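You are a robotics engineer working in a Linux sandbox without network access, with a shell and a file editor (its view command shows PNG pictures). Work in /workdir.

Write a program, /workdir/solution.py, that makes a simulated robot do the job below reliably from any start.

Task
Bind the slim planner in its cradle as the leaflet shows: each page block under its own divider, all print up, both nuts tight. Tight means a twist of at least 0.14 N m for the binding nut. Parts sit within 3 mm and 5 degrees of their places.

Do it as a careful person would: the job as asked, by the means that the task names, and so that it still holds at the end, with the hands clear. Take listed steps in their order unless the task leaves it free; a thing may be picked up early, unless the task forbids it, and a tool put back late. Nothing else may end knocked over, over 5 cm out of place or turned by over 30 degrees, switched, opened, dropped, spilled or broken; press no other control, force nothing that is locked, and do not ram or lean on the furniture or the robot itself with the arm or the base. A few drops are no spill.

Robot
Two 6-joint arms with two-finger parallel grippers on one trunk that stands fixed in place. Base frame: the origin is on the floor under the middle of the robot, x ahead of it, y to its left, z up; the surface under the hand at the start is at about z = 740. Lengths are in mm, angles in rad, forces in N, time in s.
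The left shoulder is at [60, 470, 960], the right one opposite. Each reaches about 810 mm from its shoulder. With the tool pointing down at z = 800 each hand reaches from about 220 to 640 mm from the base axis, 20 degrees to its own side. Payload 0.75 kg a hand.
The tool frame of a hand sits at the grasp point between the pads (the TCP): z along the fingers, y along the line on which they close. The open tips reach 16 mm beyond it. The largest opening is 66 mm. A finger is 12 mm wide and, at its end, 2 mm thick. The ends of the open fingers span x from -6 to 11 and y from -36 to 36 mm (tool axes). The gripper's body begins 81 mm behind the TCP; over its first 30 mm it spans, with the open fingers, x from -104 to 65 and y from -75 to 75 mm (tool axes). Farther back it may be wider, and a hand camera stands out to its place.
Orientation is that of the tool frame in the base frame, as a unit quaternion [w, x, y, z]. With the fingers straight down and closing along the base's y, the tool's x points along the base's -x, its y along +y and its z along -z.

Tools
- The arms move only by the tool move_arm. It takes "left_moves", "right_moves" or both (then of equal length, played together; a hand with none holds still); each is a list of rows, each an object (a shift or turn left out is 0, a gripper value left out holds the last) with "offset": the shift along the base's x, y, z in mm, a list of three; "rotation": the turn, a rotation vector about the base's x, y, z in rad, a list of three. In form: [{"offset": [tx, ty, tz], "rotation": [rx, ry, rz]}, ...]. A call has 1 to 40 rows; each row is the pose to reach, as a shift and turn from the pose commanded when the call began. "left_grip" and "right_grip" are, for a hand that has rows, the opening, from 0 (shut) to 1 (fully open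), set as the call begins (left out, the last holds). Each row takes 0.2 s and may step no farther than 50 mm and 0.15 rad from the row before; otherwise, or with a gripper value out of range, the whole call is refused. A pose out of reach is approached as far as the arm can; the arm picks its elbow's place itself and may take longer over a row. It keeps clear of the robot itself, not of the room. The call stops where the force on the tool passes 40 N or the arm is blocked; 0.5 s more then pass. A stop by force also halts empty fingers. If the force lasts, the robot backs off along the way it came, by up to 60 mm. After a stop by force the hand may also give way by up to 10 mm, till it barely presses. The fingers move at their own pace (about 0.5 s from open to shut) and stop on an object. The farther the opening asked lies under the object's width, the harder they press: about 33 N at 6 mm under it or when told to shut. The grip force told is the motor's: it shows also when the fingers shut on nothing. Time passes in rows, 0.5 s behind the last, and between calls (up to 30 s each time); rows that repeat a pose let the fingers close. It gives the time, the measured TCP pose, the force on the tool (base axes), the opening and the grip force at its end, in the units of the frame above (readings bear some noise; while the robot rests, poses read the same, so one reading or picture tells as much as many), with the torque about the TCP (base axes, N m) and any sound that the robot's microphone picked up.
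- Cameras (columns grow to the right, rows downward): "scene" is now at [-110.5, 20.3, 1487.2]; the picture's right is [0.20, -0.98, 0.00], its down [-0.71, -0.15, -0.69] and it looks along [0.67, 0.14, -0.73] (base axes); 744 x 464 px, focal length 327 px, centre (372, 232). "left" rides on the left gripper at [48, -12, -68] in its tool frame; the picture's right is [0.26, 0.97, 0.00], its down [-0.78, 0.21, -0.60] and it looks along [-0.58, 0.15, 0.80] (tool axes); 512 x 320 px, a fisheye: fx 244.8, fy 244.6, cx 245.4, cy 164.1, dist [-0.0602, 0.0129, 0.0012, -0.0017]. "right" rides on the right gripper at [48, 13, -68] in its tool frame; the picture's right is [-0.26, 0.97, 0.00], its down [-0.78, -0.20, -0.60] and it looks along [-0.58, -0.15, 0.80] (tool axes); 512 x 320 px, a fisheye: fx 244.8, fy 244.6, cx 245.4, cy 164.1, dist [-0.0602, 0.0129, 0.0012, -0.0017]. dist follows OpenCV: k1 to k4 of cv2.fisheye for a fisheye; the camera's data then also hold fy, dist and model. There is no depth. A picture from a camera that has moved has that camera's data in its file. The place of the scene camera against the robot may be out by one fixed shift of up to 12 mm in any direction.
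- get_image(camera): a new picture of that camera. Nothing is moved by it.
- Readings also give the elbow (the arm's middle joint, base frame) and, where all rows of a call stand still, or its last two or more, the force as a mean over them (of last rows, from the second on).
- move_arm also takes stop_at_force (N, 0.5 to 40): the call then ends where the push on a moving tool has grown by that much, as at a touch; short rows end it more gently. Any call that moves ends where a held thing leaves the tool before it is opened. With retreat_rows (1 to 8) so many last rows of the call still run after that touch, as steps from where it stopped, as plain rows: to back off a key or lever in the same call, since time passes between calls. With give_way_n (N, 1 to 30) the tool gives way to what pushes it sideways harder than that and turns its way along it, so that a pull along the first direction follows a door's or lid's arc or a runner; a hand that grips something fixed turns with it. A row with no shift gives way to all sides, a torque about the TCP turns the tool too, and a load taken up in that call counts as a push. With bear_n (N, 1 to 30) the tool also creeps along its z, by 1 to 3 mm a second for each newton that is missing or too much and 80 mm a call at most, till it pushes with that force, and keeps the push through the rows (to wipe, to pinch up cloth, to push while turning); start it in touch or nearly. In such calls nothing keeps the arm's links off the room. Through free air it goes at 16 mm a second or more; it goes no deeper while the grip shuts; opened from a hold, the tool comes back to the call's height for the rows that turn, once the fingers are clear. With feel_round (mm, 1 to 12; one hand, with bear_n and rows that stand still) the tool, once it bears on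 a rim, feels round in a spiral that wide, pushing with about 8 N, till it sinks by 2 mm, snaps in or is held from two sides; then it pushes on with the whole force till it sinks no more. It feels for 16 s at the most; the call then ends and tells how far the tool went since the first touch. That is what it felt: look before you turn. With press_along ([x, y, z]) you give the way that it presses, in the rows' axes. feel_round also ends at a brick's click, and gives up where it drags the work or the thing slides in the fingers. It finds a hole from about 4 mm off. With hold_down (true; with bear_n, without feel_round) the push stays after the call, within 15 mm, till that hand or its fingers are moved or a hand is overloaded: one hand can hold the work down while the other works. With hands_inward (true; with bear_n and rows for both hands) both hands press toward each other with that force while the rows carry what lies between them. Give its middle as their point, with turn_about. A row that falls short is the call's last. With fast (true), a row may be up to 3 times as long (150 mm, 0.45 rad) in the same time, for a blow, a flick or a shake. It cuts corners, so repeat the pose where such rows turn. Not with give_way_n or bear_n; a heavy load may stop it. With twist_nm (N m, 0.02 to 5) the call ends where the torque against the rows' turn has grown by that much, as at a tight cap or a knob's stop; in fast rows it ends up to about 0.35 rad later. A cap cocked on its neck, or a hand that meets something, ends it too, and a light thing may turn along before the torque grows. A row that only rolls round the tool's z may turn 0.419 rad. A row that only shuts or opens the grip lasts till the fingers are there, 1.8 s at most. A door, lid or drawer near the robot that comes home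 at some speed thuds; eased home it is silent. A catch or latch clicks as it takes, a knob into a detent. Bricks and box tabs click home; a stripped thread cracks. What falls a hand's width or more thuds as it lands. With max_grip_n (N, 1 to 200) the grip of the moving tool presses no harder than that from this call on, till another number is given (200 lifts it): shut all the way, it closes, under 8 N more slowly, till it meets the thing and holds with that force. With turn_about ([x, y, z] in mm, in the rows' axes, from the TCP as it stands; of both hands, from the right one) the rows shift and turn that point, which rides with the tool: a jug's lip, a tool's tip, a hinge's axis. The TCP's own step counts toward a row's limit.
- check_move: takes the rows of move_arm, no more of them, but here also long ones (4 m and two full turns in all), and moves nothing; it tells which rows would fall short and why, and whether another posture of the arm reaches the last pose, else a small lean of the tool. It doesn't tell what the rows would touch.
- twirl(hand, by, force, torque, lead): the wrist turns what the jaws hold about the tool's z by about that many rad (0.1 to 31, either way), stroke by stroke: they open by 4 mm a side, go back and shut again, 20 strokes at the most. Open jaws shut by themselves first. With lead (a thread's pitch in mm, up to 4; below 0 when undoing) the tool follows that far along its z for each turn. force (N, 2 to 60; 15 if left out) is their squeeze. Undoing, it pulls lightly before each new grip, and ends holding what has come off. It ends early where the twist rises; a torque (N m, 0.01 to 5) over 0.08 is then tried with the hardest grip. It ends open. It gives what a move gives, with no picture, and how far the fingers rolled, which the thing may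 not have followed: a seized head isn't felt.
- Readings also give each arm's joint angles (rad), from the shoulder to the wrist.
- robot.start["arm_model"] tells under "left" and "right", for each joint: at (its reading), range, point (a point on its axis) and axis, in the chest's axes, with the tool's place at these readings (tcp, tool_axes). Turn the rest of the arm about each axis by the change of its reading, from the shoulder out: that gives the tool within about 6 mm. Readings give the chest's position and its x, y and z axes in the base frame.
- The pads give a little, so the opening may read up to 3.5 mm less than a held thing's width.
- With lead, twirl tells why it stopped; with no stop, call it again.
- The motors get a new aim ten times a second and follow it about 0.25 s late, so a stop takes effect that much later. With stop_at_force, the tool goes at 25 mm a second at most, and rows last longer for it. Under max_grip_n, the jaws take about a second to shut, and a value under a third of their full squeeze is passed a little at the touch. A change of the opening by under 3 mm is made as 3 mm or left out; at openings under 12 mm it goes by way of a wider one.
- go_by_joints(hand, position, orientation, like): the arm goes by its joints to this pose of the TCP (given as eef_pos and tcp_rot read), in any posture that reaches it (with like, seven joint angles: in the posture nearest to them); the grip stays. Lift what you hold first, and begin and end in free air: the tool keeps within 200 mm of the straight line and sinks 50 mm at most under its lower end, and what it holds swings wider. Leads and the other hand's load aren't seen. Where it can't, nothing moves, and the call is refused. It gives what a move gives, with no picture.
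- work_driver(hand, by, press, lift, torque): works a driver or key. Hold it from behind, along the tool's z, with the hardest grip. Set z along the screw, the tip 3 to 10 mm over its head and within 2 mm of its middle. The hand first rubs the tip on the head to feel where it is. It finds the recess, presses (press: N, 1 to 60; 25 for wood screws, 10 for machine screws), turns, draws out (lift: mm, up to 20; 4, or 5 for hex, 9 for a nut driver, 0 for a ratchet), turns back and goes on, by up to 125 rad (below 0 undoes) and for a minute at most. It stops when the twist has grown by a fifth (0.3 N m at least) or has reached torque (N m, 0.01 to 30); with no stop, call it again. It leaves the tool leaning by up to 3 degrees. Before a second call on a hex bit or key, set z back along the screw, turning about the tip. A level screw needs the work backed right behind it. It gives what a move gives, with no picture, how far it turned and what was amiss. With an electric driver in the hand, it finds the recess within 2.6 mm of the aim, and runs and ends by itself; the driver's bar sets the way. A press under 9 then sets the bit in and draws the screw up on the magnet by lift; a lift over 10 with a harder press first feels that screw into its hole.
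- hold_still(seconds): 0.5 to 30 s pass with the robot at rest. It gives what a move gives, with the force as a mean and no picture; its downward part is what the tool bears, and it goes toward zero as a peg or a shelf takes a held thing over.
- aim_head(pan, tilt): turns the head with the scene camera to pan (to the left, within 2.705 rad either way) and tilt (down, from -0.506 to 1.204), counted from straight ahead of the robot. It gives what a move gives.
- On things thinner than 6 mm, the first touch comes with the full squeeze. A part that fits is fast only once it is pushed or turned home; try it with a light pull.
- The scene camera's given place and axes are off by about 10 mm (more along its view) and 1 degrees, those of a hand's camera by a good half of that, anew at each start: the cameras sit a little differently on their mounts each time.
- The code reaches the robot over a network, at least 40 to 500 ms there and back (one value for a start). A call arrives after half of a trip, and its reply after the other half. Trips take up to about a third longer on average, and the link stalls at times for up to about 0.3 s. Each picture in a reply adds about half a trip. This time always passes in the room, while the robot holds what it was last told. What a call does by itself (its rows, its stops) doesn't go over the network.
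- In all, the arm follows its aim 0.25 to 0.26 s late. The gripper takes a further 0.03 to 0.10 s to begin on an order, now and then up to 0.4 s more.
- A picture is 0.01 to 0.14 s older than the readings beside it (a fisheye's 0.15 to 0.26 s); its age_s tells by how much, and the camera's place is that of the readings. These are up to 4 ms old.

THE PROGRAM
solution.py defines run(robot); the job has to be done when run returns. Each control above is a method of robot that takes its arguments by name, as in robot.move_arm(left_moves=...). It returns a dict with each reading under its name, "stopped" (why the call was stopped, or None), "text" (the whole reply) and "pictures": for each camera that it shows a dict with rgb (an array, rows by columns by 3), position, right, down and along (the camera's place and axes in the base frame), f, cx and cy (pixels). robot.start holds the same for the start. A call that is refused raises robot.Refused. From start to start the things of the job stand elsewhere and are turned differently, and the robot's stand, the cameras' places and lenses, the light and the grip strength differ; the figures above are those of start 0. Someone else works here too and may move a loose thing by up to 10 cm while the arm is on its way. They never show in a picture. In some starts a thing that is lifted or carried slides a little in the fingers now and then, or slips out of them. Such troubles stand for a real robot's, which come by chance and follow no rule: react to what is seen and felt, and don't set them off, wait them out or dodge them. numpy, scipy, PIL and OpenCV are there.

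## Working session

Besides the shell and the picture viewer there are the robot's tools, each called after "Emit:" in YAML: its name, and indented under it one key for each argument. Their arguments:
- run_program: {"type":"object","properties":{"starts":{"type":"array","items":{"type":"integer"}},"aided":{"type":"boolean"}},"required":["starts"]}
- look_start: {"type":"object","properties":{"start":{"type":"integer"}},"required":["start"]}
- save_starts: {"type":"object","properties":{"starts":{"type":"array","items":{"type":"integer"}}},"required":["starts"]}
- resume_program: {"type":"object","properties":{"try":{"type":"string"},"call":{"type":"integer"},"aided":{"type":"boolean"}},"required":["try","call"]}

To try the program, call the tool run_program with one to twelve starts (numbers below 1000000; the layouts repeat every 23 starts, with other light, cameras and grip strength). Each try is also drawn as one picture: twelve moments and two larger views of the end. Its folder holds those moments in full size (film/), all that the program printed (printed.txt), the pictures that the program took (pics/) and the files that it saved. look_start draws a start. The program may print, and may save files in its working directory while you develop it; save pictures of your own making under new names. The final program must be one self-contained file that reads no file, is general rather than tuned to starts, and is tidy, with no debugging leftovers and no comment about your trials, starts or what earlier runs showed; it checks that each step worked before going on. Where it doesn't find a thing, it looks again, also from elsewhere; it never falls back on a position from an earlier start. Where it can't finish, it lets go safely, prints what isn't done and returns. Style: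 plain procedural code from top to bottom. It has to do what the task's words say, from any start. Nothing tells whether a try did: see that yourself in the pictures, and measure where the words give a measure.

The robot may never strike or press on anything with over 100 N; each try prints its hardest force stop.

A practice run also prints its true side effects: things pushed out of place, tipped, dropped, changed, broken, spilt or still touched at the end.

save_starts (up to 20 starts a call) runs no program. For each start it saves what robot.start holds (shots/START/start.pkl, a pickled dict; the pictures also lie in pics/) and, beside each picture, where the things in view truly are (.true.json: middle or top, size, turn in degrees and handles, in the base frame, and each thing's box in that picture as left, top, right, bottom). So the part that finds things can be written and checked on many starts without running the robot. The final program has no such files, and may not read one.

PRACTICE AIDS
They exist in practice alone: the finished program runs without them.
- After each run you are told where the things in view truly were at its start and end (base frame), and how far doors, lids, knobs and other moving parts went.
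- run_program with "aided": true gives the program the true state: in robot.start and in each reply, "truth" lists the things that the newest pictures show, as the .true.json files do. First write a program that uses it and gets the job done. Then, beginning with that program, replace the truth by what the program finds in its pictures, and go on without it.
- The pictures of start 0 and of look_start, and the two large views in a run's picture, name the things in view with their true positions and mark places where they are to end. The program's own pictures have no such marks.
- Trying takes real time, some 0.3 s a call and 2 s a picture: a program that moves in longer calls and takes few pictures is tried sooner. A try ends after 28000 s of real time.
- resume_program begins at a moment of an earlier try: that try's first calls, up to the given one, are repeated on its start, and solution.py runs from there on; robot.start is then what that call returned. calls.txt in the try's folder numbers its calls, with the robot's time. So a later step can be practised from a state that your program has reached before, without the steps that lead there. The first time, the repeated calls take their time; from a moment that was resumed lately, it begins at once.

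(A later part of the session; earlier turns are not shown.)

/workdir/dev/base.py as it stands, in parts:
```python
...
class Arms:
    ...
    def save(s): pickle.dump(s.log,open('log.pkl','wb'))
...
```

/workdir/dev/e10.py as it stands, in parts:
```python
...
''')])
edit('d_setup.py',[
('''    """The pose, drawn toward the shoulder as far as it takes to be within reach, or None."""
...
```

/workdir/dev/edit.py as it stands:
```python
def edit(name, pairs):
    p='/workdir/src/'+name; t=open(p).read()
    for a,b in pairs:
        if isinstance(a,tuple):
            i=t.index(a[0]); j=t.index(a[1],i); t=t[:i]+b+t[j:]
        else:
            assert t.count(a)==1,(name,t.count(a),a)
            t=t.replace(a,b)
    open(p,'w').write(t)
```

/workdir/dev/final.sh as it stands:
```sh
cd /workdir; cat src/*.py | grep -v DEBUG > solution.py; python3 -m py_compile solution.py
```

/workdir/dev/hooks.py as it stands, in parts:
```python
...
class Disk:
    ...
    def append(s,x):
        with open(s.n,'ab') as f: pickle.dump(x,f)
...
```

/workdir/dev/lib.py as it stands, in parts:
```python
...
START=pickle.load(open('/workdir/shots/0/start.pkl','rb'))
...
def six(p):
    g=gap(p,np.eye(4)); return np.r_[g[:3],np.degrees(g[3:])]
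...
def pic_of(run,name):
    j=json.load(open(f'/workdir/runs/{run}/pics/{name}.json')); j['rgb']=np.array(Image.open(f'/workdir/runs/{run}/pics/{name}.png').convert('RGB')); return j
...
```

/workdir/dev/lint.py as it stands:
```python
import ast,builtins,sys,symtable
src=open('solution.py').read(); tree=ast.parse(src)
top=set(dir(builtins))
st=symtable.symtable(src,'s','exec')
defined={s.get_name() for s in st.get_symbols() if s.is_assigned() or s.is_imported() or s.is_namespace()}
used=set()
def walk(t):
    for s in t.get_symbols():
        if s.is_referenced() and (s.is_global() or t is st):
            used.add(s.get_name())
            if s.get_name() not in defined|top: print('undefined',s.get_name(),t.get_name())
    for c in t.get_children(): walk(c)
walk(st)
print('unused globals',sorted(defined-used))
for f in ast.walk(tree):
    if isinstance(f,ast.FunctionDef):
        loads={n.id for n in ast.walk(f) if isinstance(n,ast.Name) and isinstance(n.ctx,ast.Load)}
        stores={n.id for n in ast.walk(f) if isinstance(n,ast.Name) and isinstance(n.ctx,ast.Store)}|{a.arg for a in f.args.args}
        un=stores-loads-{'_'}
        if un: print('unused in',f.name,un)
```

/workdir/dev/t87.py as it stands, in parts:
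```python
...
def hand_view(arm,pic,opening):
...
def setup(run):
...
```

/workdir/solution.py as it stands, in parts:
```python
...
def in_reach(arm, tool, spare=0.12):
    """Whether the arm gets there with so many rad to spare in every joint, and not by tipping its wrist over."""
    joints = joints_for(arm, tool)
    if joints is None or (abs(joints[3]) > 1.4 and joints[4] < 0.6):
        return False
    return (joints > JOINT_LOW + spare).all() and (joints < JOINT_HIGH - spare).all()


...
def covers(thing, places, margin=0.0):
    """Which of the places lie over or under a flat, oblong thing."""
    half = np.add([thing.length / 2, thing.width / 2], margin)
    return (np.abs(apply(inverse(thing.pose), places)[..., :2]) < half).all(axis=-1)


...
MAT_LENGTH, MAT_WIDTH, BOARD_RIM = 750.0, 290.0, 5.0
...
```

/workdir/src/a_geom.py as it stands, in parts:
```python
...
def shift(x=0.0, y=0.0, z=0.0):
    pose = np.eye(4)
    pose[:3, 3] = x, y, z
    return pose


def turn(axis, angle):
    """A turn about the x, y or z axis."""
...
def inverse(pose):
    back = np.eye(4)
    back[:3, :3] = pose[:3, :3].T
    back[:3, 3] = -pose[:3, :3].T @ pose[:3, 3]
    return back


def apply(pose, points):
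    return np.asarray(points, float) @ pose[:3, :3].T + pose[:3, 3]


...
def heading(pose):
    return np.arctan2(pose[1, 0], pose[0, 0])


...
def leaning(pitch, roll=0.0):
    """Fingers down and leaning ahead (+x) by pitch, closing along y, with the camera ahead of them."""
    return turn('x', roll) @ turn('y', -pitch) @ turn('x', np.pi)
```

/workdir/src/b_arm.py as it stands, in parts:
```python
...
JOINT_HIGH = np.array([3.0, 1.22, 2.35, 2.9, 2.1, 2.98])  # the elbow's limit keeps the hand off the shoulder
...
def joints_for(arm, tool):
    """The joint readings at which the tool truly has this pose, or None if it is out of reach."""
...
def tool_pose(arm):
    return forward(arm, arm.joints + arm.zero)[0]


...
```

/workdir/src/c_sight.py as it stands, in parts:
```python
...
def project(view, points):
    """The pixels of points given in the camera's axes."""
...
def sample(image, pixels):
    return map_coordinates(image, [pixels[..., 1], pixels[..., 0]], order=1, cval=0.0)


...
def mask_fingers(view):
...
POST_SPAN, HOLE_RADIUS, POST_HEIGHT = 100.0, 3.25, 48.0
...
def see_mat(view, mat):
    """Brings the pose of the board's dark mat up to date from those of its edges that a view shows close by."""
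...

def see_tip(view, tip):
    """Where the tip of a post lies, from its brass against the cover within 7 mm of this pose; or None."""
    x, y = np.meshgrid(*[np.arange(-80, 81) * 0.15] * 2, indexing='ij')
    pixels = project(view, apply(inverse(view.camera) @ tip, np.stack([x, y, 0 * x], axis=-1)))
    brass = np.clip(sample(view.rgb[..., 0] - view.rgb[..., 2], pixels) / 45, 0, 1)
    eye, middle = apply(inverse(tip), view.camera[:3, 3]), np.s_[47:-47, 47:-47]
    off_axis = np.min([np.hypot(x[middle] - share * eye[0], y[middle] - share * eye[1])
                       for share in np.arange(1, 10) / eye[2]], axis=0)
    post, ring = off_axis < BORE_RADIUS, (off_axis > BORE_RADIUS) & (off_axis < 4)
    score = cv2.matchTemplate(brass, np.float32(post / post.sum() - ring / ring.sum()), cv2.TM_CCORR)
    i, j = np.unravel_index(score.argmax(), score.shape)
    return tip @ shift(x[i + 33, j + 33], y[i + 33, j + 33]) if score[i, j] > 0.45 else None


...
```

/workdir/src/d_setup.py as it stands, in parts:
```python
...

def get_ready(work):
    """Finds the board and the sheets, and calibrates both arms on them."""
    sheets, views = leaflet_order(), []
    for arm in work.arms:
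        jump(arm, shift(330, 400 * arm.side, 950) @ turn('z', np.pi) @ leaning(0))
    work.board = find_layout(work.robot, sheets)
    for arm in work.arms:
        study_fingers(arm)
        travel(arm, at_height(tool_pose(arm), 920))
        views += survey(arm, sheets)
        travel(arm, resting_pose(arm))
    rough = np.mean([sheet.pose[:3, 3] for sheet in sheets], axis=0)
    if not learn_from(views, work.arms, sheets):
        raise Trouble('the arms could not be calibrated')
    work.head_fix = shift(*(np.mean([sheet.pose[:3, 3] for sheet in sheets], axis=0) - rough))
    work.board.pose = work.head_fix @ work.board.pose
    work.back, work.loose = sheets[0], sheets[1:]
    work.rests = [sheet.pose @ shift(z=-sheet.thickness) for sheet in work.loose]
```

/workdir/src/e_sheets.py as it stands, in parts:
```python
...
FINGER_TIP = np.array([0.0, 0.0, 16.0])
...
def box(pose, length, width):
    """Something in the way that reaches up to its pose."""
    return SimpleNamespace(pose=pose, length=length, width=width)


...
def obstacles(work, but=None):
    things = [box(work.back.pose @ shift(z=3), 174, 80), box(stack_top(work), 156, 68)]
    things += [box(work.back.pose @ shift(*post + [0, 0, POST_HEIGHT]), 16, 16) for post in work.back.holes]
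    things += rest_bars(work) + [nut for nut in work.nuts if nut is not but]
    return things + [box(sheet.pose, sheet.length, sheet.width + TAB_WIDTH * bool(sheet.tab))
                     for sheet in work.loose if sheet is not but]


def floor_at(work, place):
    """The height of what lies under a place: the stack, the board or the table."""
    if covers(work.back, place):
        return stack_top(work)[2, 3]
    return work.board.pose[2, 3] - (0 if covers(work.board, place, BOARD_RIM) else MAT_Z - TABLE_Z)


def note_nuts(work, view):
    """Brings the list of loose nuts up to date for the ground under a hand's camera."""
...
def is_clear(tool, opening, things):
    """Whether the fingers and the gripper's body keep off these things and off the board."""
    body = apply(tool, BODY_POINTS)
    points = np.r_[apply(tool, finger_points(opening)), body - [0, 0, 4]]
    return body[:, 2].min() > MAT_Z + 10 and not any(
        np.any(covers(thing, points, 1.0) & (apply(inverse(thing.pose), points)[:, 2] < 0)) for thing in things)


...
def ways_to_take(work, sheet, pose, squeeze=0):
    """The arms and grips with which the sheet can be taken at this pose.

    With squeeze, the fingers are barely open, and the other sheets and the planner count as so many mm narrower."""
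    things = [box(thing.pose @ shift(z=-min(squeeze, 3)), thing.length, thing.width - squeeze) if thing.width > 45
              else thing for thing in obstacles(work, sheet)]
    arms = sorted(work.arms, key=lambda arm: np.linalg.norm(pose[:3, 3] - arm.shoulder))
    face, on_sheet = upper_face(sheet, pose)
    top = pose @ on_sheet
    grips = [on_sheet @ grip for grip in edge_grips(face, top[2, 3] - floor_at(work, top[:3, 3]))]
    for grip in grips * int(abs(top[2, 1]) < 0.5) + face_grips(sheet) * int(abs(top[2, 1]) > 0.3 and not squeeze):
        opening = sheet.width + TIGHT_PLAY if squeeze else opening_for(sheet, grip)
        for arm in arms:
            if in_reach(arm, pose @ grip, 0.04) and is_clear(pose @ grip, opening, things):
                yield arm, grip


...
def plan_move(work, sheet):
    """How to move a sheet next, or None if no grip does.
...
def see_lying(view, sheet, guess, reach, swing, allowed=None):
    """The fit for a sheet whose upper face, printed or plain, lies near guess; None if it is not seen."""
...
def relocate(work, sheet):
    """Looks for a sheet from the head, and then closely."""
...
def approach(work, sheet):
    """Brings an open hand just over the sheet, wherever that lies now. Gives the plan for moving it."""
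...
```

```bash
cd /workdir; cat > dev/t89.py <<'E'
import sys; sys.argv=['x']; __name__='m'
exec(open('/workdir/dev/t87.py').read())
print(START['arm_model']['right']['range'])
arms,sheets,board=pickle.load(open('/workdir/dev/setup_057_start131.pkl','rb'))
board.pose=shift(525,0,749)@turn('z',np.pi/2)
front=sheets[-1]
work=SimpleNamespace(arms=arms,board=board,back=sheets[0],loose=[front],bound=sheets[1:-1],nuts=[],rests=[s.pose@shift(z=-s.thickness) for s in sheets[1:]])
for a in arms: a.planner=work.back.pose
for n in ('687_right','701_right','714_right'):
    v=hand_view(arms[1],pic_of('057_start131',n),66); mask_fingers(v)
    f=see_lying(v,front,front.pose,24,0.3); print(n,six(tool_pose(arms[1]))[:3],f and six(f.pose))
    if f: front.pose=f.pose; p=plan_move(work,front); print('   plan',p and apply(p.grip,FINGER_TIP))
JOINT_HIGH[1]=3; print('floor',floor_at(work,front.pose[:3,3]))
for x in (-34,-44,-52,-60,-66):
    for roll in (0,0.04,-0.04,0.08,-0.08):
        row=[]
        for pitch in (0.35,0.52,0.58,0.7,0.8,0.9):
            g=shift(x,0,-5.5-25*abs(roll))@leaning(pitch,roll)@shift(*-FINGER_TIP); j=joints_for(arms[1],front.pose@g)
            row.append('    -    ' if j is None else f'{j[1]:.3f}/{j[2]:.2f}'+'*'*(not is_clear(front.pose@g,66,obstacles(work,front))))
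        print(x,roll,*row)
E
python3 dev/t89.py; sed -n 30,47p src/e_sheets.py; sed -n 60,90p src/e_sheets.py;  sed -n 417,493p src/e_sheets.py; grep -n "POST_HEIGHT =\|POST_HEIGHT," src/*.py
```

```text
[[-3.05433, 3.05433], [-1.81514, 1.22173], [0.0, 0.0], [0.03491, 3.10669], [-3.05433, 3.05433], [-1.8326, 2.19911], [-3.05433, 3.05433]]
687_right [ 629.09 -174.68  812.64] [ 630.18 -111.62  761.35    0.      0.     89.72]
   plan [-34.     0.    -6.39]
701_right [ 616.63 -104.14  866.43] [ 629.72 -111.2   761.15    0.      0.     89.87]
   plan [-52.    0.   -7.5]
714_right [ 616.32 -102.75  868.25] [ 629.97 -111.23  761.15    0.      0.     89.87]
   plan [-52.    0.   -7.5]
floor 749.0
-34 0     -         -         -     1.313/0.46 1.300/0.54* 1.307/0.58*
-34 0.04     -         -         -         -     1.371/0.40* 1.360/0.47*
-34 -0.04     -     1.316/0.38 1.280/0.48 1.254/0.58* 1.255/0.63* 1.271/0.66*
-34 0.08     -         -         -         -         -         -    
-34 -0.08     -     1.236/0.55 1.220/0.60 1.211/0.68* 1.220/0.71* 1.242/0.72*
-44 0     -         -     1.325/0.38 1.280/0.53 1.275/0.59* 1.287/0.62*
-44 0.04     -         -         -         -     1.334/0.47* 1.334/0.53*
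-44 -0.04     -     1.268/0.48 1.246/0.55 1.230/0.63* 1.236/0.67* 1.254/0.69*
-44 0.08     -         -         -         -         -     1.399/0.40*
-44 -0.08     -     1.206/0.61 1.195/0.66 1.191/0.72* 1.203/0.75* 1.227/0.75*
-52 0     -         -     1.288/0.46 1.259/0.57 1.259/0.62* 1.273/0.65*
-52 0.04     -         -         -     1.328/0.43* 1.311/0.52* 1.316/0.56*
-52 -0.04     -     1.239/0.54 1.223/0.59 1.213/0.67* 1.222/0.70* 1.242/0.72*
-52 0.08     -         -         -         -         -     1.373/0.45*
-52 -0.08 1.256/0.46 1.185/0.65 1.177/0.69 1.177/0.75* 1.191/0.77* 1.216/0.78*
-60 0     -     1.286/0.44 1.260/0.51 1.241/0.61 1.244/0.65* 1.261/0.67*
-60 0.04     -         -         -     1.301/0.49* 1.292/0.56* 1.301/0.59*
-60 -0.04     -     1.216/0.58 1.204/0.63 1.199/0.70* 1.209/0.73* 1.231/0.74*
-60 0.08     -         -         -         -     1.359/0.42* 1.352/0.49*
-60 -0.08 1.222/0.53 1.167/0.69 1.161/0.73 1.164/0.77* 1.179/0.79* 1.206/0.80*
-66 0     -     1.263/0.49 1.243/0.55 1.229/0.63 1.234/0.67* 1.252/0.69*
-66 0.04     -         -     1.328/0.38 1.285/0.52* 1.280/0.58* 1.291/0.62*
-66 -0.04 1.284/0.39 1.200/0.62 1.191/0.66 1.188/0.72* 1.200/0.75* 1.223/0.76*
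-66 0.08     -         -         -         -     1.341/0.46* 1.339/0.52*
-66 -0.08 1.201/0.57 1.154/0.72 1.150/0.75 1.155/0.79* 1.172/0.81* 1.199/0.81*
def rest_bars(work):
    return [box(rest @ shift(x), 8, 40) for rest in work.rests for x in (-35, 35)]


def obstacles(work, but=None):
    things = [box(work.back.pose @ shift(z=3), 174, 80), box(stack_top(work), 156, 68)]
    things += [box(work.back.pose @ shift(*post + [0, 0, POST_HEIGHT]), 16, 16) for post in work.back.holes]
    things += rest_bars(work) + [nut for nut in work.nuts if nut is not but]
    return things + [box(sheet.pose, sheet.length, sheet.width + TAB_WIDTH * bool(sheet.tab))
                     for sheet in work.loose if sheet is not but]


def floor_at(work, place):
    """The height of what lies under a place: the stack, the board or the table."""
    if covers(work.back, place):
        return stack_top(work)[2, 3]
    return work.board.pose[2, 3] - (0 if covers(work.board, place, BOARD_RIM) else MAT_Z - TABLE_Z)


def finger_points(opening):
    points = FINGER_POINTS + [0, opening / 2, 0]
    return np.r_[points, points * [1, -1, 1]]


def is_clear(tool, opening, things):
    """Whether the fingers and the gripper's body keep off these things and off the board."""
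    body = apply(tool, BODY_POINTS)
    points = np.r_[apply(tool, finger_points(opening)), body - [0, 0, 4]]
    return body[:, 2].min() > MAT_Z + 10 and not any(
        np.any(covers(thing, points, 1.0) & (apply(inverse(thing.pose), points)[:, 2] < 0)) for thing in things)


def rise(arm, height=TRAVEL_Z):
    if tool_pose(arm)[2, 3] < height - 8:
        travel(arm, reachable(arm, at_height(tool_pose(arm), height), 0.03))


def hover(work, arm, tool):
    """Goes to a pose from above, once the other arm is out of the way."""
    for other in work.arms:
        if other is not arm:
            park(other)
    if np.linalg.norm(gap(tool, tool_pose(arm))[:2]) > 25 or np.linalg.norm(gap(tool, tool_pose(arm))[3:]) > 0.3:
        rise(arm)
        travel(arm, reachable(arm, at_height(tool, max(TRAVEL_Z, tool[2, 3])), 0.03))
    travel(arm, reachable(arm, tool, 0.03))


def park(arm):
def grips_well(arm, sheet, grip):
    """Whether the fingers stand as far apart as they do on the sheet."""
    return abs(arm.opening - (sheet.thickness - 1 if by_faces(grip) else sheet.width)) <= 3


def see_held(arm, sheet, held, margin=0.0):
    """The pose of the held sheet in the tool's axes, or None if the hand has lost it.

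    The known pose is kept unless another agrees better with the view, by this margin."""
    if by_faces(inverse(held)) or tool_pose(arm)[2, 2] > -0.3:
        return held if grips_well(arm, sheet, inverse(held)) else None
    view = look(arm)
    face, on_sheet = upper_face(sheet, turn('x', np.pi) @ held)
    guess = tool_pose(arm) @ held @ on_sheet
    if abs(arm.opening - sheet.width) > 5:
        return None
    fit = fit_sheet(view, face, guess, IN_HAND, (7, 4, 3, 2))
    if fit.share < 0.8:
        fits = [fit_sheet(view, face, guess @ shift(x, 0, z) @ turn('y', pitch), IN_HAND)
                for x in (0, -7, 7) for z in (0, -4) for pitch in (0, -0.15, 0.15, -0.35, 0.35)]
        fit = max(fits, key=lambda fit: fit.share + 0.3 * fit.holes)
    if margin and fit_sheet(view, face, guess, 0.002 * np.array(IN_HAND), (2,)).share > max(fit.share - margin, 0.55):
        return held
    return inverse(tool_pose(arm)) @ fit.pose @ on_sheet if fit.share > 0.55 else None


def take(arm, sheet, grip):
    """Grips the sheet under the hand and lifts it. Gives its pose in the tool's axes."""
    travel(arm, sheet.pose @ grip, step=6 if by_faces(grip) else 35)
    settle(arm, sheet.pose @ grip, (1.3, 1.0, 0.015, 0.02))
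    close_hand(arm, END_GRIP_N if 'block' in sheet.name and abs(apply(grip, FINGER_TIP)[0]) > 26 else SHEET_GRIP_N)
    if not grips_well(arm, sheet, grip):
        raise Trouble(f'the fingers did not get the {sheet.name}')
    held = inverse(tool_pose(arm)) @ sheet.pose
    rise(arm, tool_pose(arm)[2, 3] + 30)
    return checked_hold(arm, sheet, held)


def checked_hold(arm, sheet, held, margin=0.0):
    held = see_held(arm, sheet, held, margin)
    if held is None:
        raise Trouble(f'the {sheet.name} slipped out')
    return held


def carry(work, arm, sheet, held, tool):
    """Brings the held sheet to a pose from above, so high that it clears all things while the hand turns."""
    shares = np.array([[x, y, -1] for x in np.linspace(-0.5, 0.5, 7) for y in (-0.5, 0, 0.5)])
    points = np.r_[apply(held, shares * [sheet.length, sheet.width, sheet.thickness]), BODY_POINTS]
    rise(arm)
    tool = reachable(arm, tool, 0.03)
    poses = [at_height(forward(arm, joints + arm.zero)[0], TRAVEL_Z) for joints in [arm.joints, *way_to(arm, tool, 25)]]
    places = np.array([apply(pose, points) for pose in poses])
    floors = np.max([np.where(covers(thing, places, LEEWAY), thing.pose[2, 3], MAT_Z)
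                     for thing in obstacles(work, sheet)], axis=0)
    lifts = maximum_filter1d(np.maximum(floors + LEEWAY - places[..., 2], 0).max(axis=1), 5)
    poses = [reachable(arm, shift(z=lift) @ pose, 0) for pose, lift in zip(poses, lifts)]
    follow(arm, [joints_within_reach(arm, pose) for pose in poses[int(lifts[0] < 3):]])
    travel(arm, tool)


def lay_down(work, sheet, held, plan):
    """Lays the held sheet on a pair of rests, or stands it on them at a slope, and lets go."""
    arm, place = plan.arm, plan.rest @ plan.stance
    carry(work, arm, sheet, held, shift(z=35) @ plan.tool)
    held = checked_hold(arm, sheet, held)
    tool = reachable(arm, shift(*(place - plan.tool @ held)[:3, 3] * [1, 1, 0]) @ plan.tool, 0)
    for height, tolerance in ((12, (2, 4, 0.03, 0.03)), (1.5, (2.5, 1.5, 0.03, 0.03))):
        travel(arm, shift(z=height) @ tool)
        settle(arm, shift(z=height) @ tool, tolerance, tries=5)
    open_hand(arm, opening_for(sheet, plan.grip))
    sheet.pose = at_height(level(tool_pose(arm) @ held @ inverse(plan.stance)), plan.rest[2, 3])
    if by_faces(plan.grip):
        travel(arm, tool_pose(arm) @ shift(z=-35), step=6)
    rise(arm, tool_pose(arm)[2, 3] + 45)


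src/c_sight.py:164:POST_SPAN, HOLE_RADIUS, POST_HEIGHT = 100.0, 3.25, 48.0
```

```bash
cd /workdir; cat > dev/t90.py <<'E'
import sys; runs=sys.argv[1:]; __name__='m'
exec(open('/workdir/dev/t87.py').read())
def score(views,back,pose):
    shafts=apply(pose,np.concatenate([back.holes+[0,0,z] for z in range(10,int(POST_HEIGHT),3)]))
    return sum(np.sum(sample(v.brass*v.clear,project(v,apply(inverse(v.camera),shafts)))) for v in views)
_lf=learn_from
def learn_from(views,arms,sheets):
    ok=_lf(views,arms,sheets); b=sheets[0]
    near=[v for v in views if np.linalg.norm((b.pose-v.camera)[:2,3])<160]
    print('SCORE',round(np.degrees(heading(b.pose))),[round(score(vs,b,b.pose@turn('z',a))) for vs in (views,near) for a in (0,np.pi)],six(sheets[-1].pose)[:3]); return ok
for r in runs: setup(r)
E
(python3 dev/t90.py 057_start125 057_start122 057_start127 057_start132 | grep "SCORE" > o1.txt 2>&1 &  python3 dev/t90.py 057_start130 057_start123 057_start128 057_start126| grep SCORE > o2.txt 2>&1; wait); cat o1.txt o2.txt
```

```text
SCORE -180 [7, 134, 0, 102] [ 626.71 -106.67  759.63]
SCORE 0 [175, 26, 129, 2] [ 628.95 -114.15  757.44]
SCORE -1 [166, 15, 139, 5] [ 625.62 -116.49  757.74]
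SCORE 0 [178, 16, 129, 1] [ 624.25 -111.72  757.08]
SCORE -180 [5, 140, 0, 105] [ 624.02 -107.96  760.72]
SCORE 0 [163, 23, 111, 6] [ 624.16 -106.52  756.51]
SCORE 0 [191, 11, 120, 1] [ 624.87 -112.97  757.94]
SCORE -1 [196, 21, 124, 3] [ 625.56 -115.61  759.13]
```

```bash
cd /workdir; sed -n 49,59p src/e_sheets.py; sed -n 292,348p src/e_sheets.py; cat > dev/t91.py <<'E'
import sys; sys.argv=['x']; __name__='m'
exec(open('/workdir/dev/t87.py').read())
arms,sheets,board=pickle.load(open('/workdir/dev/setup_057_start131.pkl','rb'))
board.pose=shift(529,0,750)@turn('z',np.pi/2)
front=sheets[-1]
work=SimpleNamespace(arms=arms,board=board,back=sheets[0],loose=[front],bound=sheets[1:-1],nuts=[],rests=[s.pose@shift(z=-s.thickness) for s in sheets[1:]])
for a in arms: a.planner=work.back.pose
for n in ('687_right','701_right','714_right'):
    v=hand_view(arms[1],pic_of('057_start131',n),66); mask_fingers(v)
    f=see_lying(v,front,front.pose,24,0.3); front.pose=f.pose
    note_nuts(work,v); print(n,[six(x.pose)[:3] for x in work.nuts]); p=plan_move(work,front); print('   plan',p and apply(p.grip,FINGER_TIP))
    see_mat(v,board); print('   mat',six(board.pose)); p=plan_move(work,front); print('   plan',p and apply(p.grip,FINGER_TIP))
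E
python3 dev/t91.py; grep -n "see_mat" src/*.py
```

```text
def note_nuts(work, view):
    """Brings the list of loose nuts up to date for the ground under a hand's camera."""
    middle, taken = at_height(view.camera, work.board.pose[2, 3] + NUT_HEIGHT)[:3, 3], obstacles(work)
    spots = brass_spots(view, middle, 100, lambda places: near_board(work, places) & ~np.any(
        [covers(thing, places, 3) for thing in taken if not any(thing is nut for nut in work.nuts)], axis=0))
    hidden = [nut for nut in work.nuts if np.abs(nut.pose[:3, 3] - middle).max() > 90
              or sample(view.clear, project(view, apply(inverse(view.camera), nut.pose[None, :3, 3])))[0] < 1]
    poses = [see_nut(view, spot, floor_at(work, spot)) for spot in spots[:4]]
    seen = [box(shift(*pose[:3, 3] + [0, 0, NUT_HEIGHT / 2]), 24, 24) for pose in poses if pose is not None]
    work.nuts = seen + [nut for nut in hidden if not any(covers(other, nut.pose[:3, 3]) for other in seen)]



def head_views(work):
    """Views from the head in several directions, with the arms out of the way."""
    for pan, tilt_down in ((0, 0.85), (-0.25, 0.95), (0.25, 0.95)):
        for arm in work.arms:
            park(arm)
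        view = overview(work.robot, pan, tilt_down)
        view.camera = work.head_fix @ view.camera
        yield view


def close_views(work, pose):
    """Views of a place from several sides, by the nearer hand."""
    arm = min(work.arms, key=lambda arm: np.linalg.norm(pose[:3, 3] - arm.shoulder))
    open_hand(arm, FULL_OPENING)
    near = np.linalg.norm((pose[:3, 3] - arm.shoulder)[:2]) < 400
    for tool in (viewpoint(arm, pose, 0.5, 0, yaw) for yaw in ((1.6, -1.6, np.pi) if near else (0.6, -0.6))):
        if tool is not None:
            hover(work, arm, tool)
            yield look(arm)


def slanted_planes(work):
    """Planes in which a sheet may lean on the posts or on the stack, to either side."""
    tips = work.back.pose @ shift(0, work.back.holes[0, 1], POST_HEIGHT)
    return [support @ turn('x', side * slope) @ shift(0, -15 * side, 3) for side in (1, -1)
            for support in (tips, stack_top(work) @ shift(0, -28 * side)) for slope in (0.3, 0.55, 0.8, 1.05, 1.3)]


def likely_places(work, sheet):
    """Poses at which the sheet's upper face may lie, as views from the head suggest, and beside the posts."""
    twins = [other for other in work.loose if other.colour == sheet.colour and other is not sheet]
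    on_board, on_posts = at_height(work.board.pose, SHEET_Z), work.back.pose @ shift(z=POST_HEIGHT - 10)

    def allowed(places):
        return near_board(work, places) & ~np.any([covers(twin, places, 6) for twin in twins], axis=0)

    for count, view in enumerate(head_views(work)):
        guesses = [search(view, sheet, on_board, 450, np.pi, partial(near_board, work)),
                   search(view, sheet.reverse, on_board, 450, np.pi, allowed), search(view, sheet, on_posts, 60, np.pi)]
        yield from (pose for pose, score in sorted(guesses, key=lambda guess: -guess[1]) if score > 0.3)
        yield from (on_posts @ shift(0, y) for y in (-45, 45) if count == 0)


def relocate(work, sheet):
    """Looks for a sheet from the head, and then closely."""
    for pose in likely_places(work, sheet):
        planes = [(shift(z=height) @ pose, np.pi) for height in (0, -10, 10)]
        planes += [(plane, 0.3) for plane in slanted_planes(work) if covers(work.back, pose[:3, 3], 45)]
        for view in close_views(work, pose):
            fits = [see_lying(view, sheet, plane, 50, swing, partial(near_board, work)) for plane, swing in planes]
            if any(fits):
                sheet.pose = max(filter(None, fits), key=lambda fit: fit.share + fit.holes).pose
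                return
    raise Trouble(f'the {sheet.name} is not to be found')

687_right []
   plan [-52.     0.    -6.71]
   mat [530.06  -0.   750.     0.     0.    89.76]
   plan [-52.     0.    -6.71]
701_right []
   plan [-52.     0.    -6.51]
   mat [529.18  -0.   750.     0.     0.    89.83]
   plan [-52.     0.    -6.51]
714_right []
   plan [-52.     0.    -6.51]
   mat [529.4   -0.   750.     0.     0.    89.85]
   plan [-52.     0.    -6.51]
src/c_sight.py:327:def see_mat(view, mat):
src/f_nuts.py:30:    see_mat(view, work.board)
```

```bash
cd /workdir; sed -n 425,438p src/c_sight.py; sed -n 288,291p src/e_sheets.py; cat > dev/t92.py <<'E'
import sys; sys.argv=['x']; __name__='m'
exec(open('/workdir/dev/t87.py').read())
arms,sheets,board=pickle.load(open('/workdir/dev/setup_057_start131.pkl','rb'))
print('head board',six(board.pose))
front=sheets[-1]
work=SimpleNamespace(arms=arms,board=board,back=sheets[0],loose=[front],bound=sheets[1:-1],nuts=[],rests=[s.pose@shift(z=-s.thickness) for s in sheets[1:]])
for a in arms: a.planner=work.back.pose
v=hand_view(arms[1],pic_of('057_start131','687_right'),66); mask_fingers(v)
_s=see_nut
def see_nut(view,spot,floor):
    r=_s(view,spot,floor); print('    spot',spot.round(),floor,None if r is None else six(r)); return r
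for x,z in ((529,750),(536,750),(529,752),(529,748)):
    board.pose=shift(x,0,z)@turn('z',np.pi/2); work.nuts=[]; note_nuts(work,v); print(x,z,len(work.nuts))
Image.fromarray(np.hstack([pic_of('057_start131',n)['rgb'] for n in ('687_right','701_right')])).save('m.png')
E
python3 dev/t92.py; sed -n 640,662p runs/057_start131/calls.txt | tr '\n' ';'
```

```text
def see_nut(view, spot, floor):
    """The pose of a nut near a spot, be it flat, leaning or on edge, on a surface at about this height; or None."""
    ray, steps, guesses = spot - view.camera[:3, 3], np.arange(-12, 12.1, 1.2), []
    shifts = np.array([[x, y, 0] for x in steps for y in steps if np.hypot(x, y) < 12.1])
    for lean, count in ((0, 1), (0.55, 12), (1.05, 12), (np.pi / 2, 16)):
        height = floor + NUT_RADIUS * np.sin(lean) + NUT_HEIGHT / 2 * np.cos(lean)
        middle = shift(*spot + ray * (height - spot[2]) / ray[2])
        poses = [middle @ turn('z', angle) @ turn('y', lean) for angle in np.arange(count) * 2 * np.pi / count]
        likeness = np.array([nut_likeness(view, pose, shifts) for pose in poses])
        guesses += [shift(*shifts[likeness[i].argmax()]) @ poses[i] for i in np.argsort(-likeness.max(axis=1))[:3]]
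    fits = [fit_nut(view, guess, [3, 3, 3, *[0.15 if tilt(guess) else 0.002] * 2, 0.001]) for guess in guesses]
    scores = [fit.share + nut_likeness(view, fit.pose) + 0.1 * (tilt(fit.pose) < 0.05) for fit in fits]
    return fits[np.argmax(scores)].pose if max(scores) > 1.28 else None

def near_board(work, places):
    """Which places lie on or near the board, short of the leaflet behind it."""
    x, y, _ = np.moveaxis(places - work.board.pose[:3, 3], -1, 0)
    return covers(work.board, places, 130) & ((x < work.board.width / 2 + 30) | (np.abs(y) > 270))
head board [492.35   9.78 749.     0.     0.    89.68]
    spot [ 674. -188.  760.] 750.0 None
529 750 0
    spot [ 674. -188.  760.] 750.0 None
536 750 0
    spot [ 672. -190.  762.] 752.0 None
    spot [ 674. -190.  762.] 752.0 None
    spot [ 530. -116.  762.] 752.0 None
    spot [ 528. -116.  762.] 752.0 None
529 752 0
    spot [ 674. -188.  758.] 748.0 None
    spot [ 676. -188.  758.] 748.0 None
529 748 0
640 803.0 s move_arm;641 803.8 s go_by_joints;642 808.9 s move_arm;643 813.5 s move_arm;644 814.6 s aim_head;645 814.6 s get_image;646 816.5 s move_arm;647 819.9 s move_arm;648 821.1 s move_arm;649 822.2 s hold_still;650 822.3 s get_image;651 825.2 s move_arm;652 826.0 s go_by_joints;653 827.2 s move_arm;654 828.4 s move_arm;655 829.2 s go_by_joints;656 832.9 s move_arm;657 834.0 s aim_head;658 834.1 s get_image;659 836.0 s move_arm;660 839.4 s move_arm;661 840.6 s move_arm;662 841.7 s hold_still;
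```

View /workdir/m.png

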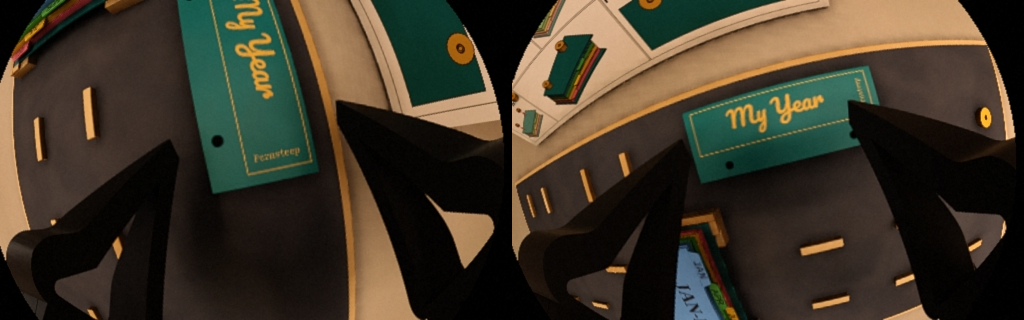

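```bash
cd /workdir; cat > dev/e12.py <<'E'
import sys; sys.path.insert(0,'/workdir/dev')
from edit import edit
edit('d_setup.py',[
("""def get_ready(work):
""",'''def turned_to_posts(views, back):
    """The back cover's pose that way round in which the views show brass where its posts stand."""
    def brass_seen(pose):
        shafts = apply(pose, np.concatenate([back.holes + [0, 0, z] for z in np.arange(10, POST_HEIGHT, 3)]))
        return sum(sample(view.brass * view.clear, project(view, apply(inverse(view.camera), shafts))).sum()
                   for view in views)

    return max((back.pose, back.pose @ turn('z', np.pi)), key=brass_seen)


def get_ready(work):
'''),
("""    work.back, work.loose = sheets[0], sheets[1:]
""","""    work.back, work.loose = sheets[0], sheets[1:]
    work.back.pose = turned_to_posts(views, work.back)
"""),
])
edit('e_sheets.py',[
("""    With squeeze, the fingers are barely open, and the other sheets and the planner count as so many mm narrower.\"\"\"""",
"""    With squeeze, the fingers are barely open, the other sheets and the planner count as so many mm narrower, and the
    joints may come nearer to their limits.\"\"\""""),
("if in_reach(arm, pose @ grip, 0.04) and","if in_reach(arm, pose @ grip, 0.04 - squeeze / 1000) and"),
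('''    """Looks for a sheet from the head, and then closely."""
''','''    """Looks for a sheet from the head, and then closely. The nuts beside it are noted anew on the next approach."""
    work.nuts = [nut for nut in work.nuts if not covers(sheet, nut.pose[:3, 3], 40)]
'''),
])
E
python3 dev/e12.py; sh dev/final.sh; python3 dev/lint.py; awk 'length>120' solution.py; grep -n "DEBUG\|pickle\|open(" solution.py; diff dev/final_057.py solution.py | grep -c '^[<>]'
cat > dev/t93.py <<'E'
import sys; runs=sys.argv[1:]; __name__='m'
exec(open('/workdir/dev/t87.py').read())
_lf=learn_from
def learn_from(views,arms,sheets):
    ok=_lf(views,arms,sheets); b=sheets[0]
    print('OUT',round(np.degrees(heading(b.pose))),'->',six(turned_to_posts(views,b))); return ok
for r in runs: setup(r)
arms,sheets,board=pickle.load(open('/workdir/dev/setup_057_start131.pkl','rb'))
board.pose=shift(529,0,750)@turn('z',np.pi/2); front=sheets[-1]; base=front.pose.copy()
work=SimpleNamespace(arms=arms,board=board,back=sheets[0],loose=[front],bound=sheets[1:-1],nuts=[],rests=[s.pose@shift(z=-s.thickness) for s in sheets[1:]])
for dx in (0,4,8):
    front.pose=shift(dx)@base; p=plan_move(work,front); print('OUT plan',dx,p and apply(p.grip,FINGER_TIP))
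front.pose=base; work.nuts=[box(shift(674,-188,760),24,24),box(shift(590,-321,760),24,24)]
p=plan_move(work,front); print('OUT with a nut on the rim',p and apply(p.grip,FINGER_TIP))
likely_places=lambda *a: []
try: relocate(work,front)
except Trouble as t: print('OUT',t,len(work.nuts))
E
(python3 dev/t93.py 057_start125 2>&1 | grep -v "calib\|mount\|zero\|see\|layout" > o1.txt &  python3 dev/t93.py 057_start131 2>&1 | grep OUT > o2.txt; wait); cat o1.txt o2.txt; python3 -c "import ast;ast.parse(open('solution.py').read())"; cp solution.py dev/final_058.py
```

```text
unused globals ['run']
19
OUT -180 -> [486.02   2.88 765.63   0.     0.     0.24]
 ok True
 front [ 626.71 -106.67  759.63    0.      0.     90.19]
OUT plan 0 [-52.     0.    -5.98]
OUT plan 4 [-60.     0.    -5.98]
OUT plan 8 [-60.     0.    -5.98]
OUT with a nut on the rim [-52.     0.    -5.98]
OUT the front cover is not to be found 1
OUT 0 -> [489.91  -1.23 767.94   0.     0.    -0.15]
OUT plan 0 [-52.     0.    -5.98]
OUT plan 4 [-60.     0.    -5.98]
OUT plan 8 [-60.     0.    -5.98]
OUT with a nut on the rim [-52.     0.    -5.98]
OUT the front cover is not to be found 1
```

```bash
cd /workdir; cat > dev/t94.py <<'E'
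import sys; sys.argv=['x']; __name__='m'
exec(open('/workdir/dev/t87.py').read())
src=open('/workdir/src/c_sight.py').read(); i=src.index('def see_nut'); j=src.index('def see_tip')
exec(src[i:j].replace("    return fits[np.argmax(scores)].pose if","    print('  ',spot.round(),round(max(scores),2),six(fits[np.argmax(scores)].pose).round())\n    return fits[np.argmax(scores)].pose if"))
arms,sheets,board=pickle.load(open('/workdir/dev/setup_057_start131.pkl','rb'))
front=sheets[-1]; base=front.pose.copy()
work=SimpleNamespace(arms=arms,board=board,back=sheets[0],loose=[front],bound=sheets[1:-1],nuts=[],rests=[s.pose@shift(z=-s.thickness) for s in sheets[1:]])
v=hand_view(arms[1],pic_of('057_start131','687_right'),66); mask_fingers(v); cam=v.camera.copy()
front.pose=see_lying(v,front,front.pose,24,0.3).pose
for d in ((0,0,0),(.7,0,0),(0,.7,0),(.5,1.2,.4),(-.6,-.5,-.5),(1.3,.3,.8)):
    v.camera=shift(*d)@cam; board.pose=shift(527,0,750)@turn('z',np.pi/2); work.nuts=[]; note_nuts(work,v); p=plan_move(work,front); print(d,len(work.nuts),p and apply(p.grip,FINGER_TIP))
E
python3 dev/t94.py
```

```text
   [ 674. -188.  760.] 1.24 [ 677. -177.  760.    0.   74.   -0.]
(0, 0, 0) 0 [-52.     0.    -6.71]
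   [ 675. -188.  760.] 1.24 [ 677. -177.  760.    0.   74.   -0.]
(0.7, 0, 0) 0 [-52.     0.    -6.71]
   [ 674. -188.  760.] 1.24 [ 677. -176.  760.    0.   74.   -0.]
(0, 0.7, 0) 0 [-52.     0.    -6.71]
   [ 674. -187.  760.] 1.22 [ 677. -187.  760.  144.    0. -108.]
(0.5, 1.2, 0.4) 0 [-52.     0.    -6.71]
   [ 673. -189.  760.] 1.19 [ 676. -186.  760. -144.    0.  108.]
(-0.6, -0.5, -0.5) 0 [-52.     0.    -6.71]
   [ 675. -188.  760.] 0.63 [ 683. -178.  761.  -53.   42.   84.]
   [ 527. -120.  760.] 0.97 [ 533. -128.  761.  -78.    1.  162.]
   [ 529. -120.  760.] 0.97 [ 533. -128.  762.  -78.    1.  162.]
   [ 531. -120.  760.] 0.97 [ 533. -128.  761.  -78.    1.  162.]
(1.3, 0.3, 0.8) 0 [-52.     0.    -6.71]
```

```bash
cd /workdir; cat > dev/e13.py <<'E'
import sys; sys.path.insert(0,'/workdir/dev')
from edit import edit
edit('e_sheets.py',[
('''    """Brings the list of loose nuts up to date for the ground under a hand's camera."""
''','''    """Brings the list of loose nuts up to date under a hand's camera, but for the board's rim, which looks like brass."""
'''.replace("Brings the list of loose nuts up to date under a hand's camera, but for the board's rim, which looks like brass.","Brings the list of loose nuts up to date for the ground under a hand's camera; the board's rim is left out.")),
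("""    poses = [see_nut(view, spot, floor_at(work, spot)) for spot in spots[:4]]
""","""    poses = [see_nut(view, spot, floor_at(work, spot)) for spot in spots[:4]
             if covers(work.board, spot, -5) or not covers(work.board, spot, BOARD_RIM + 5)]
"""),
])
E
python3 dev/e13.py; sh dev/final.sh; python3 dev/lint.py; awk 'length>120' solution.py; grep -n "DEBUG\|pickle\|open(" solution.py; python3 dev/t94.py; diff dev/final_057.py solution.py; cp solution.py dev/final_058.py
```

```text
unused globals ['run']
(0, 0, 0) 0 [-52.     0.    -6.71]
(0.7, 0, 0) 0 [-52.     0.    -6.71]
(0, 0.7, 0) 0 [-52.     0.    -6.71]
(0.5, 1.2, 0.4) 0 [-52.     0.    -6.71]
(-0.6, -0.5, -0.5) 0 [-52.     0.    -6.71]
   [ 527. -120.  760.] 0.97 [ 533. -128.  761.  -78.    1.  162.]
   [ 529. -120.  760.] 0.97 [ 533. -128.  762.  -78.    1.  162.]
   [ 531. -120.  760.] 0.97 [ 533. -128.  761.  -78.    1.  162.]
(1.3, 0.3, 0.8) 0 [-52.     0.    -6.71]
918a919,928
> def turned_to_posts(views, back):
>     """The back cover's pose that way round in which the views show brass where its posts stand."""
>     def brass_seen(pose):
>         shafts = apply(pose, np.concatenate([back.holes + [0, 0, z] for z in np.arange(10, POST_HEIGHT, 3)]))
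>         return sum(sample(view.brass * view.clear, project(view, apply(inverse(view.camera), shafts))).sum()
>                    for view in views)
> 
>     return max((back.pose, back.pose @ turn('z', np.pi)), key=brass_seen)
> 
> 
935a946
>     work.back.pose = turned_to_posts(views, work.back)
986c997
<     """Brings the list of loose nuts up to date for the ground under a hand's camera."""
---
>     """Brings the list of loose nuts up to date for the ground under a hand's camera; the board's rim is left out."""
992c1003,1004
<     poses = [see_nut(view, spot, floor_at(work, spot)) for spot in spots[:4]]
---
>     poses = [see_nut(view, spot, floor_at(work, spot)) for spot in spots[:4]
>              if covers(work.board, spot, -5) or not covers(work.board, spot, BOARD_RIM + 5)]
1135c1147,1148
<     With squeeze, the fingers are barely open, and the other sheets and the planner count as so many mm narrower."""
---
>     With squeeze, the fingers are barely open, the other sheets and the planner count as so many mm narrower, and the
>     joints may come nearer to their limits."""
1145c1158
<             if in_reach(arm, pose @ grip, 0.04) and is_clear(pose @ grip, opening, things):
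---
>             if in_reach(arm, pose @ grip, 0.04 - squeeze / 1000) and is_clear(pose @ grip, opening, things):
1274c1287,1288
<     """Looks for a sheet from the head, and then closely."""
---
>     """Looks for a sheet from the head, and then closely. The nuts beside it are noted anew on the next approach."""
>     work.nuts = [nut for nut in work.nuts if not covers(sheet, nut.pose[:3, 3], 40)]
```

Emit:
run_program:
  starts: [131]

```text
start 131: the program ran to its end; ended at 1848 s after 1224 calls; force stops 0; side effects: none; picture: runs/058_start131/film.png
truly, at the start (base frame, mm): page block middle [480.0, -207.0, 760.0], turned -90.0 degrees; tab divider middle [480.0, 299.0, 758.0], turned -90.0 degrees; page block middle [622.0, 270.0, 760.0], turned 0.0 degrees; tab divider middle [480.0, -121.0, 758.0], turned -90.0 degrees; page block middle [480.0, 213.0, 760.0], turned -90.0 degrees; tab divider middle [480.0, -301.0, 758.0], turned -90.0 degrees; page block middle [622.0, 80.0, 760.0], turned 0.0 degrees; tab divider middle [480.0, 119.0, 758.0], turned -90.0 degrees; planner front cover middle [625.0, -110.0, 758.0], turned 0.0 degrees; binding nut middle [517.0, -365.0, 754.0], turned -26.0 degrees; binding nut middle [590.0, -321.0, 754.0], turned 114.0 degrees; planner back cover middle [485.0, 0.0, 788.0], turned -90.0 degrees; binding board middle [525.0, 0.0, 753.0], turned -90.0 degrees
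truly, at the end (base frame, mm): page block middle [490.0, -1.0, 769.0], turned -91.0 degrees; tab divider middle [489.0, -5.0, 774.0], turned -90.0 degrees; page block middle [490.0, -1.0, 778.0], turned -90.0 degrees; tab divider middle [490.0, -5.0, 783.0], turned -90.0 degrees; page block middle [490.0, -1.0, 787.0], turned -90.0 degrees; tab divider middle [489.0, -5.0, 792.0], turned -90.0 degrees; page block middle [490.0, -1.0, 796.0], turned -90.0 degrees; tab divider middle [489.0, -5.0, 801.0], turned -90.0 degrees; planner front cover middle [489.0, -4.0, 803.0], turned -90.0 degrees; binding nut middle [440.0, 17.0, 810.0], turned 41.0 degrees; binding nut middle [540.0, 16.0, 810.0], turned 131.0 degrees; caddy middle [335.0, -730.0, 757.0], turned -90.0 degrees; burnisher middle [185.0, -690.0, 752.0], turned -86.0 degrees
Trying again: the front cover slipped out.
The planner is bound.
```

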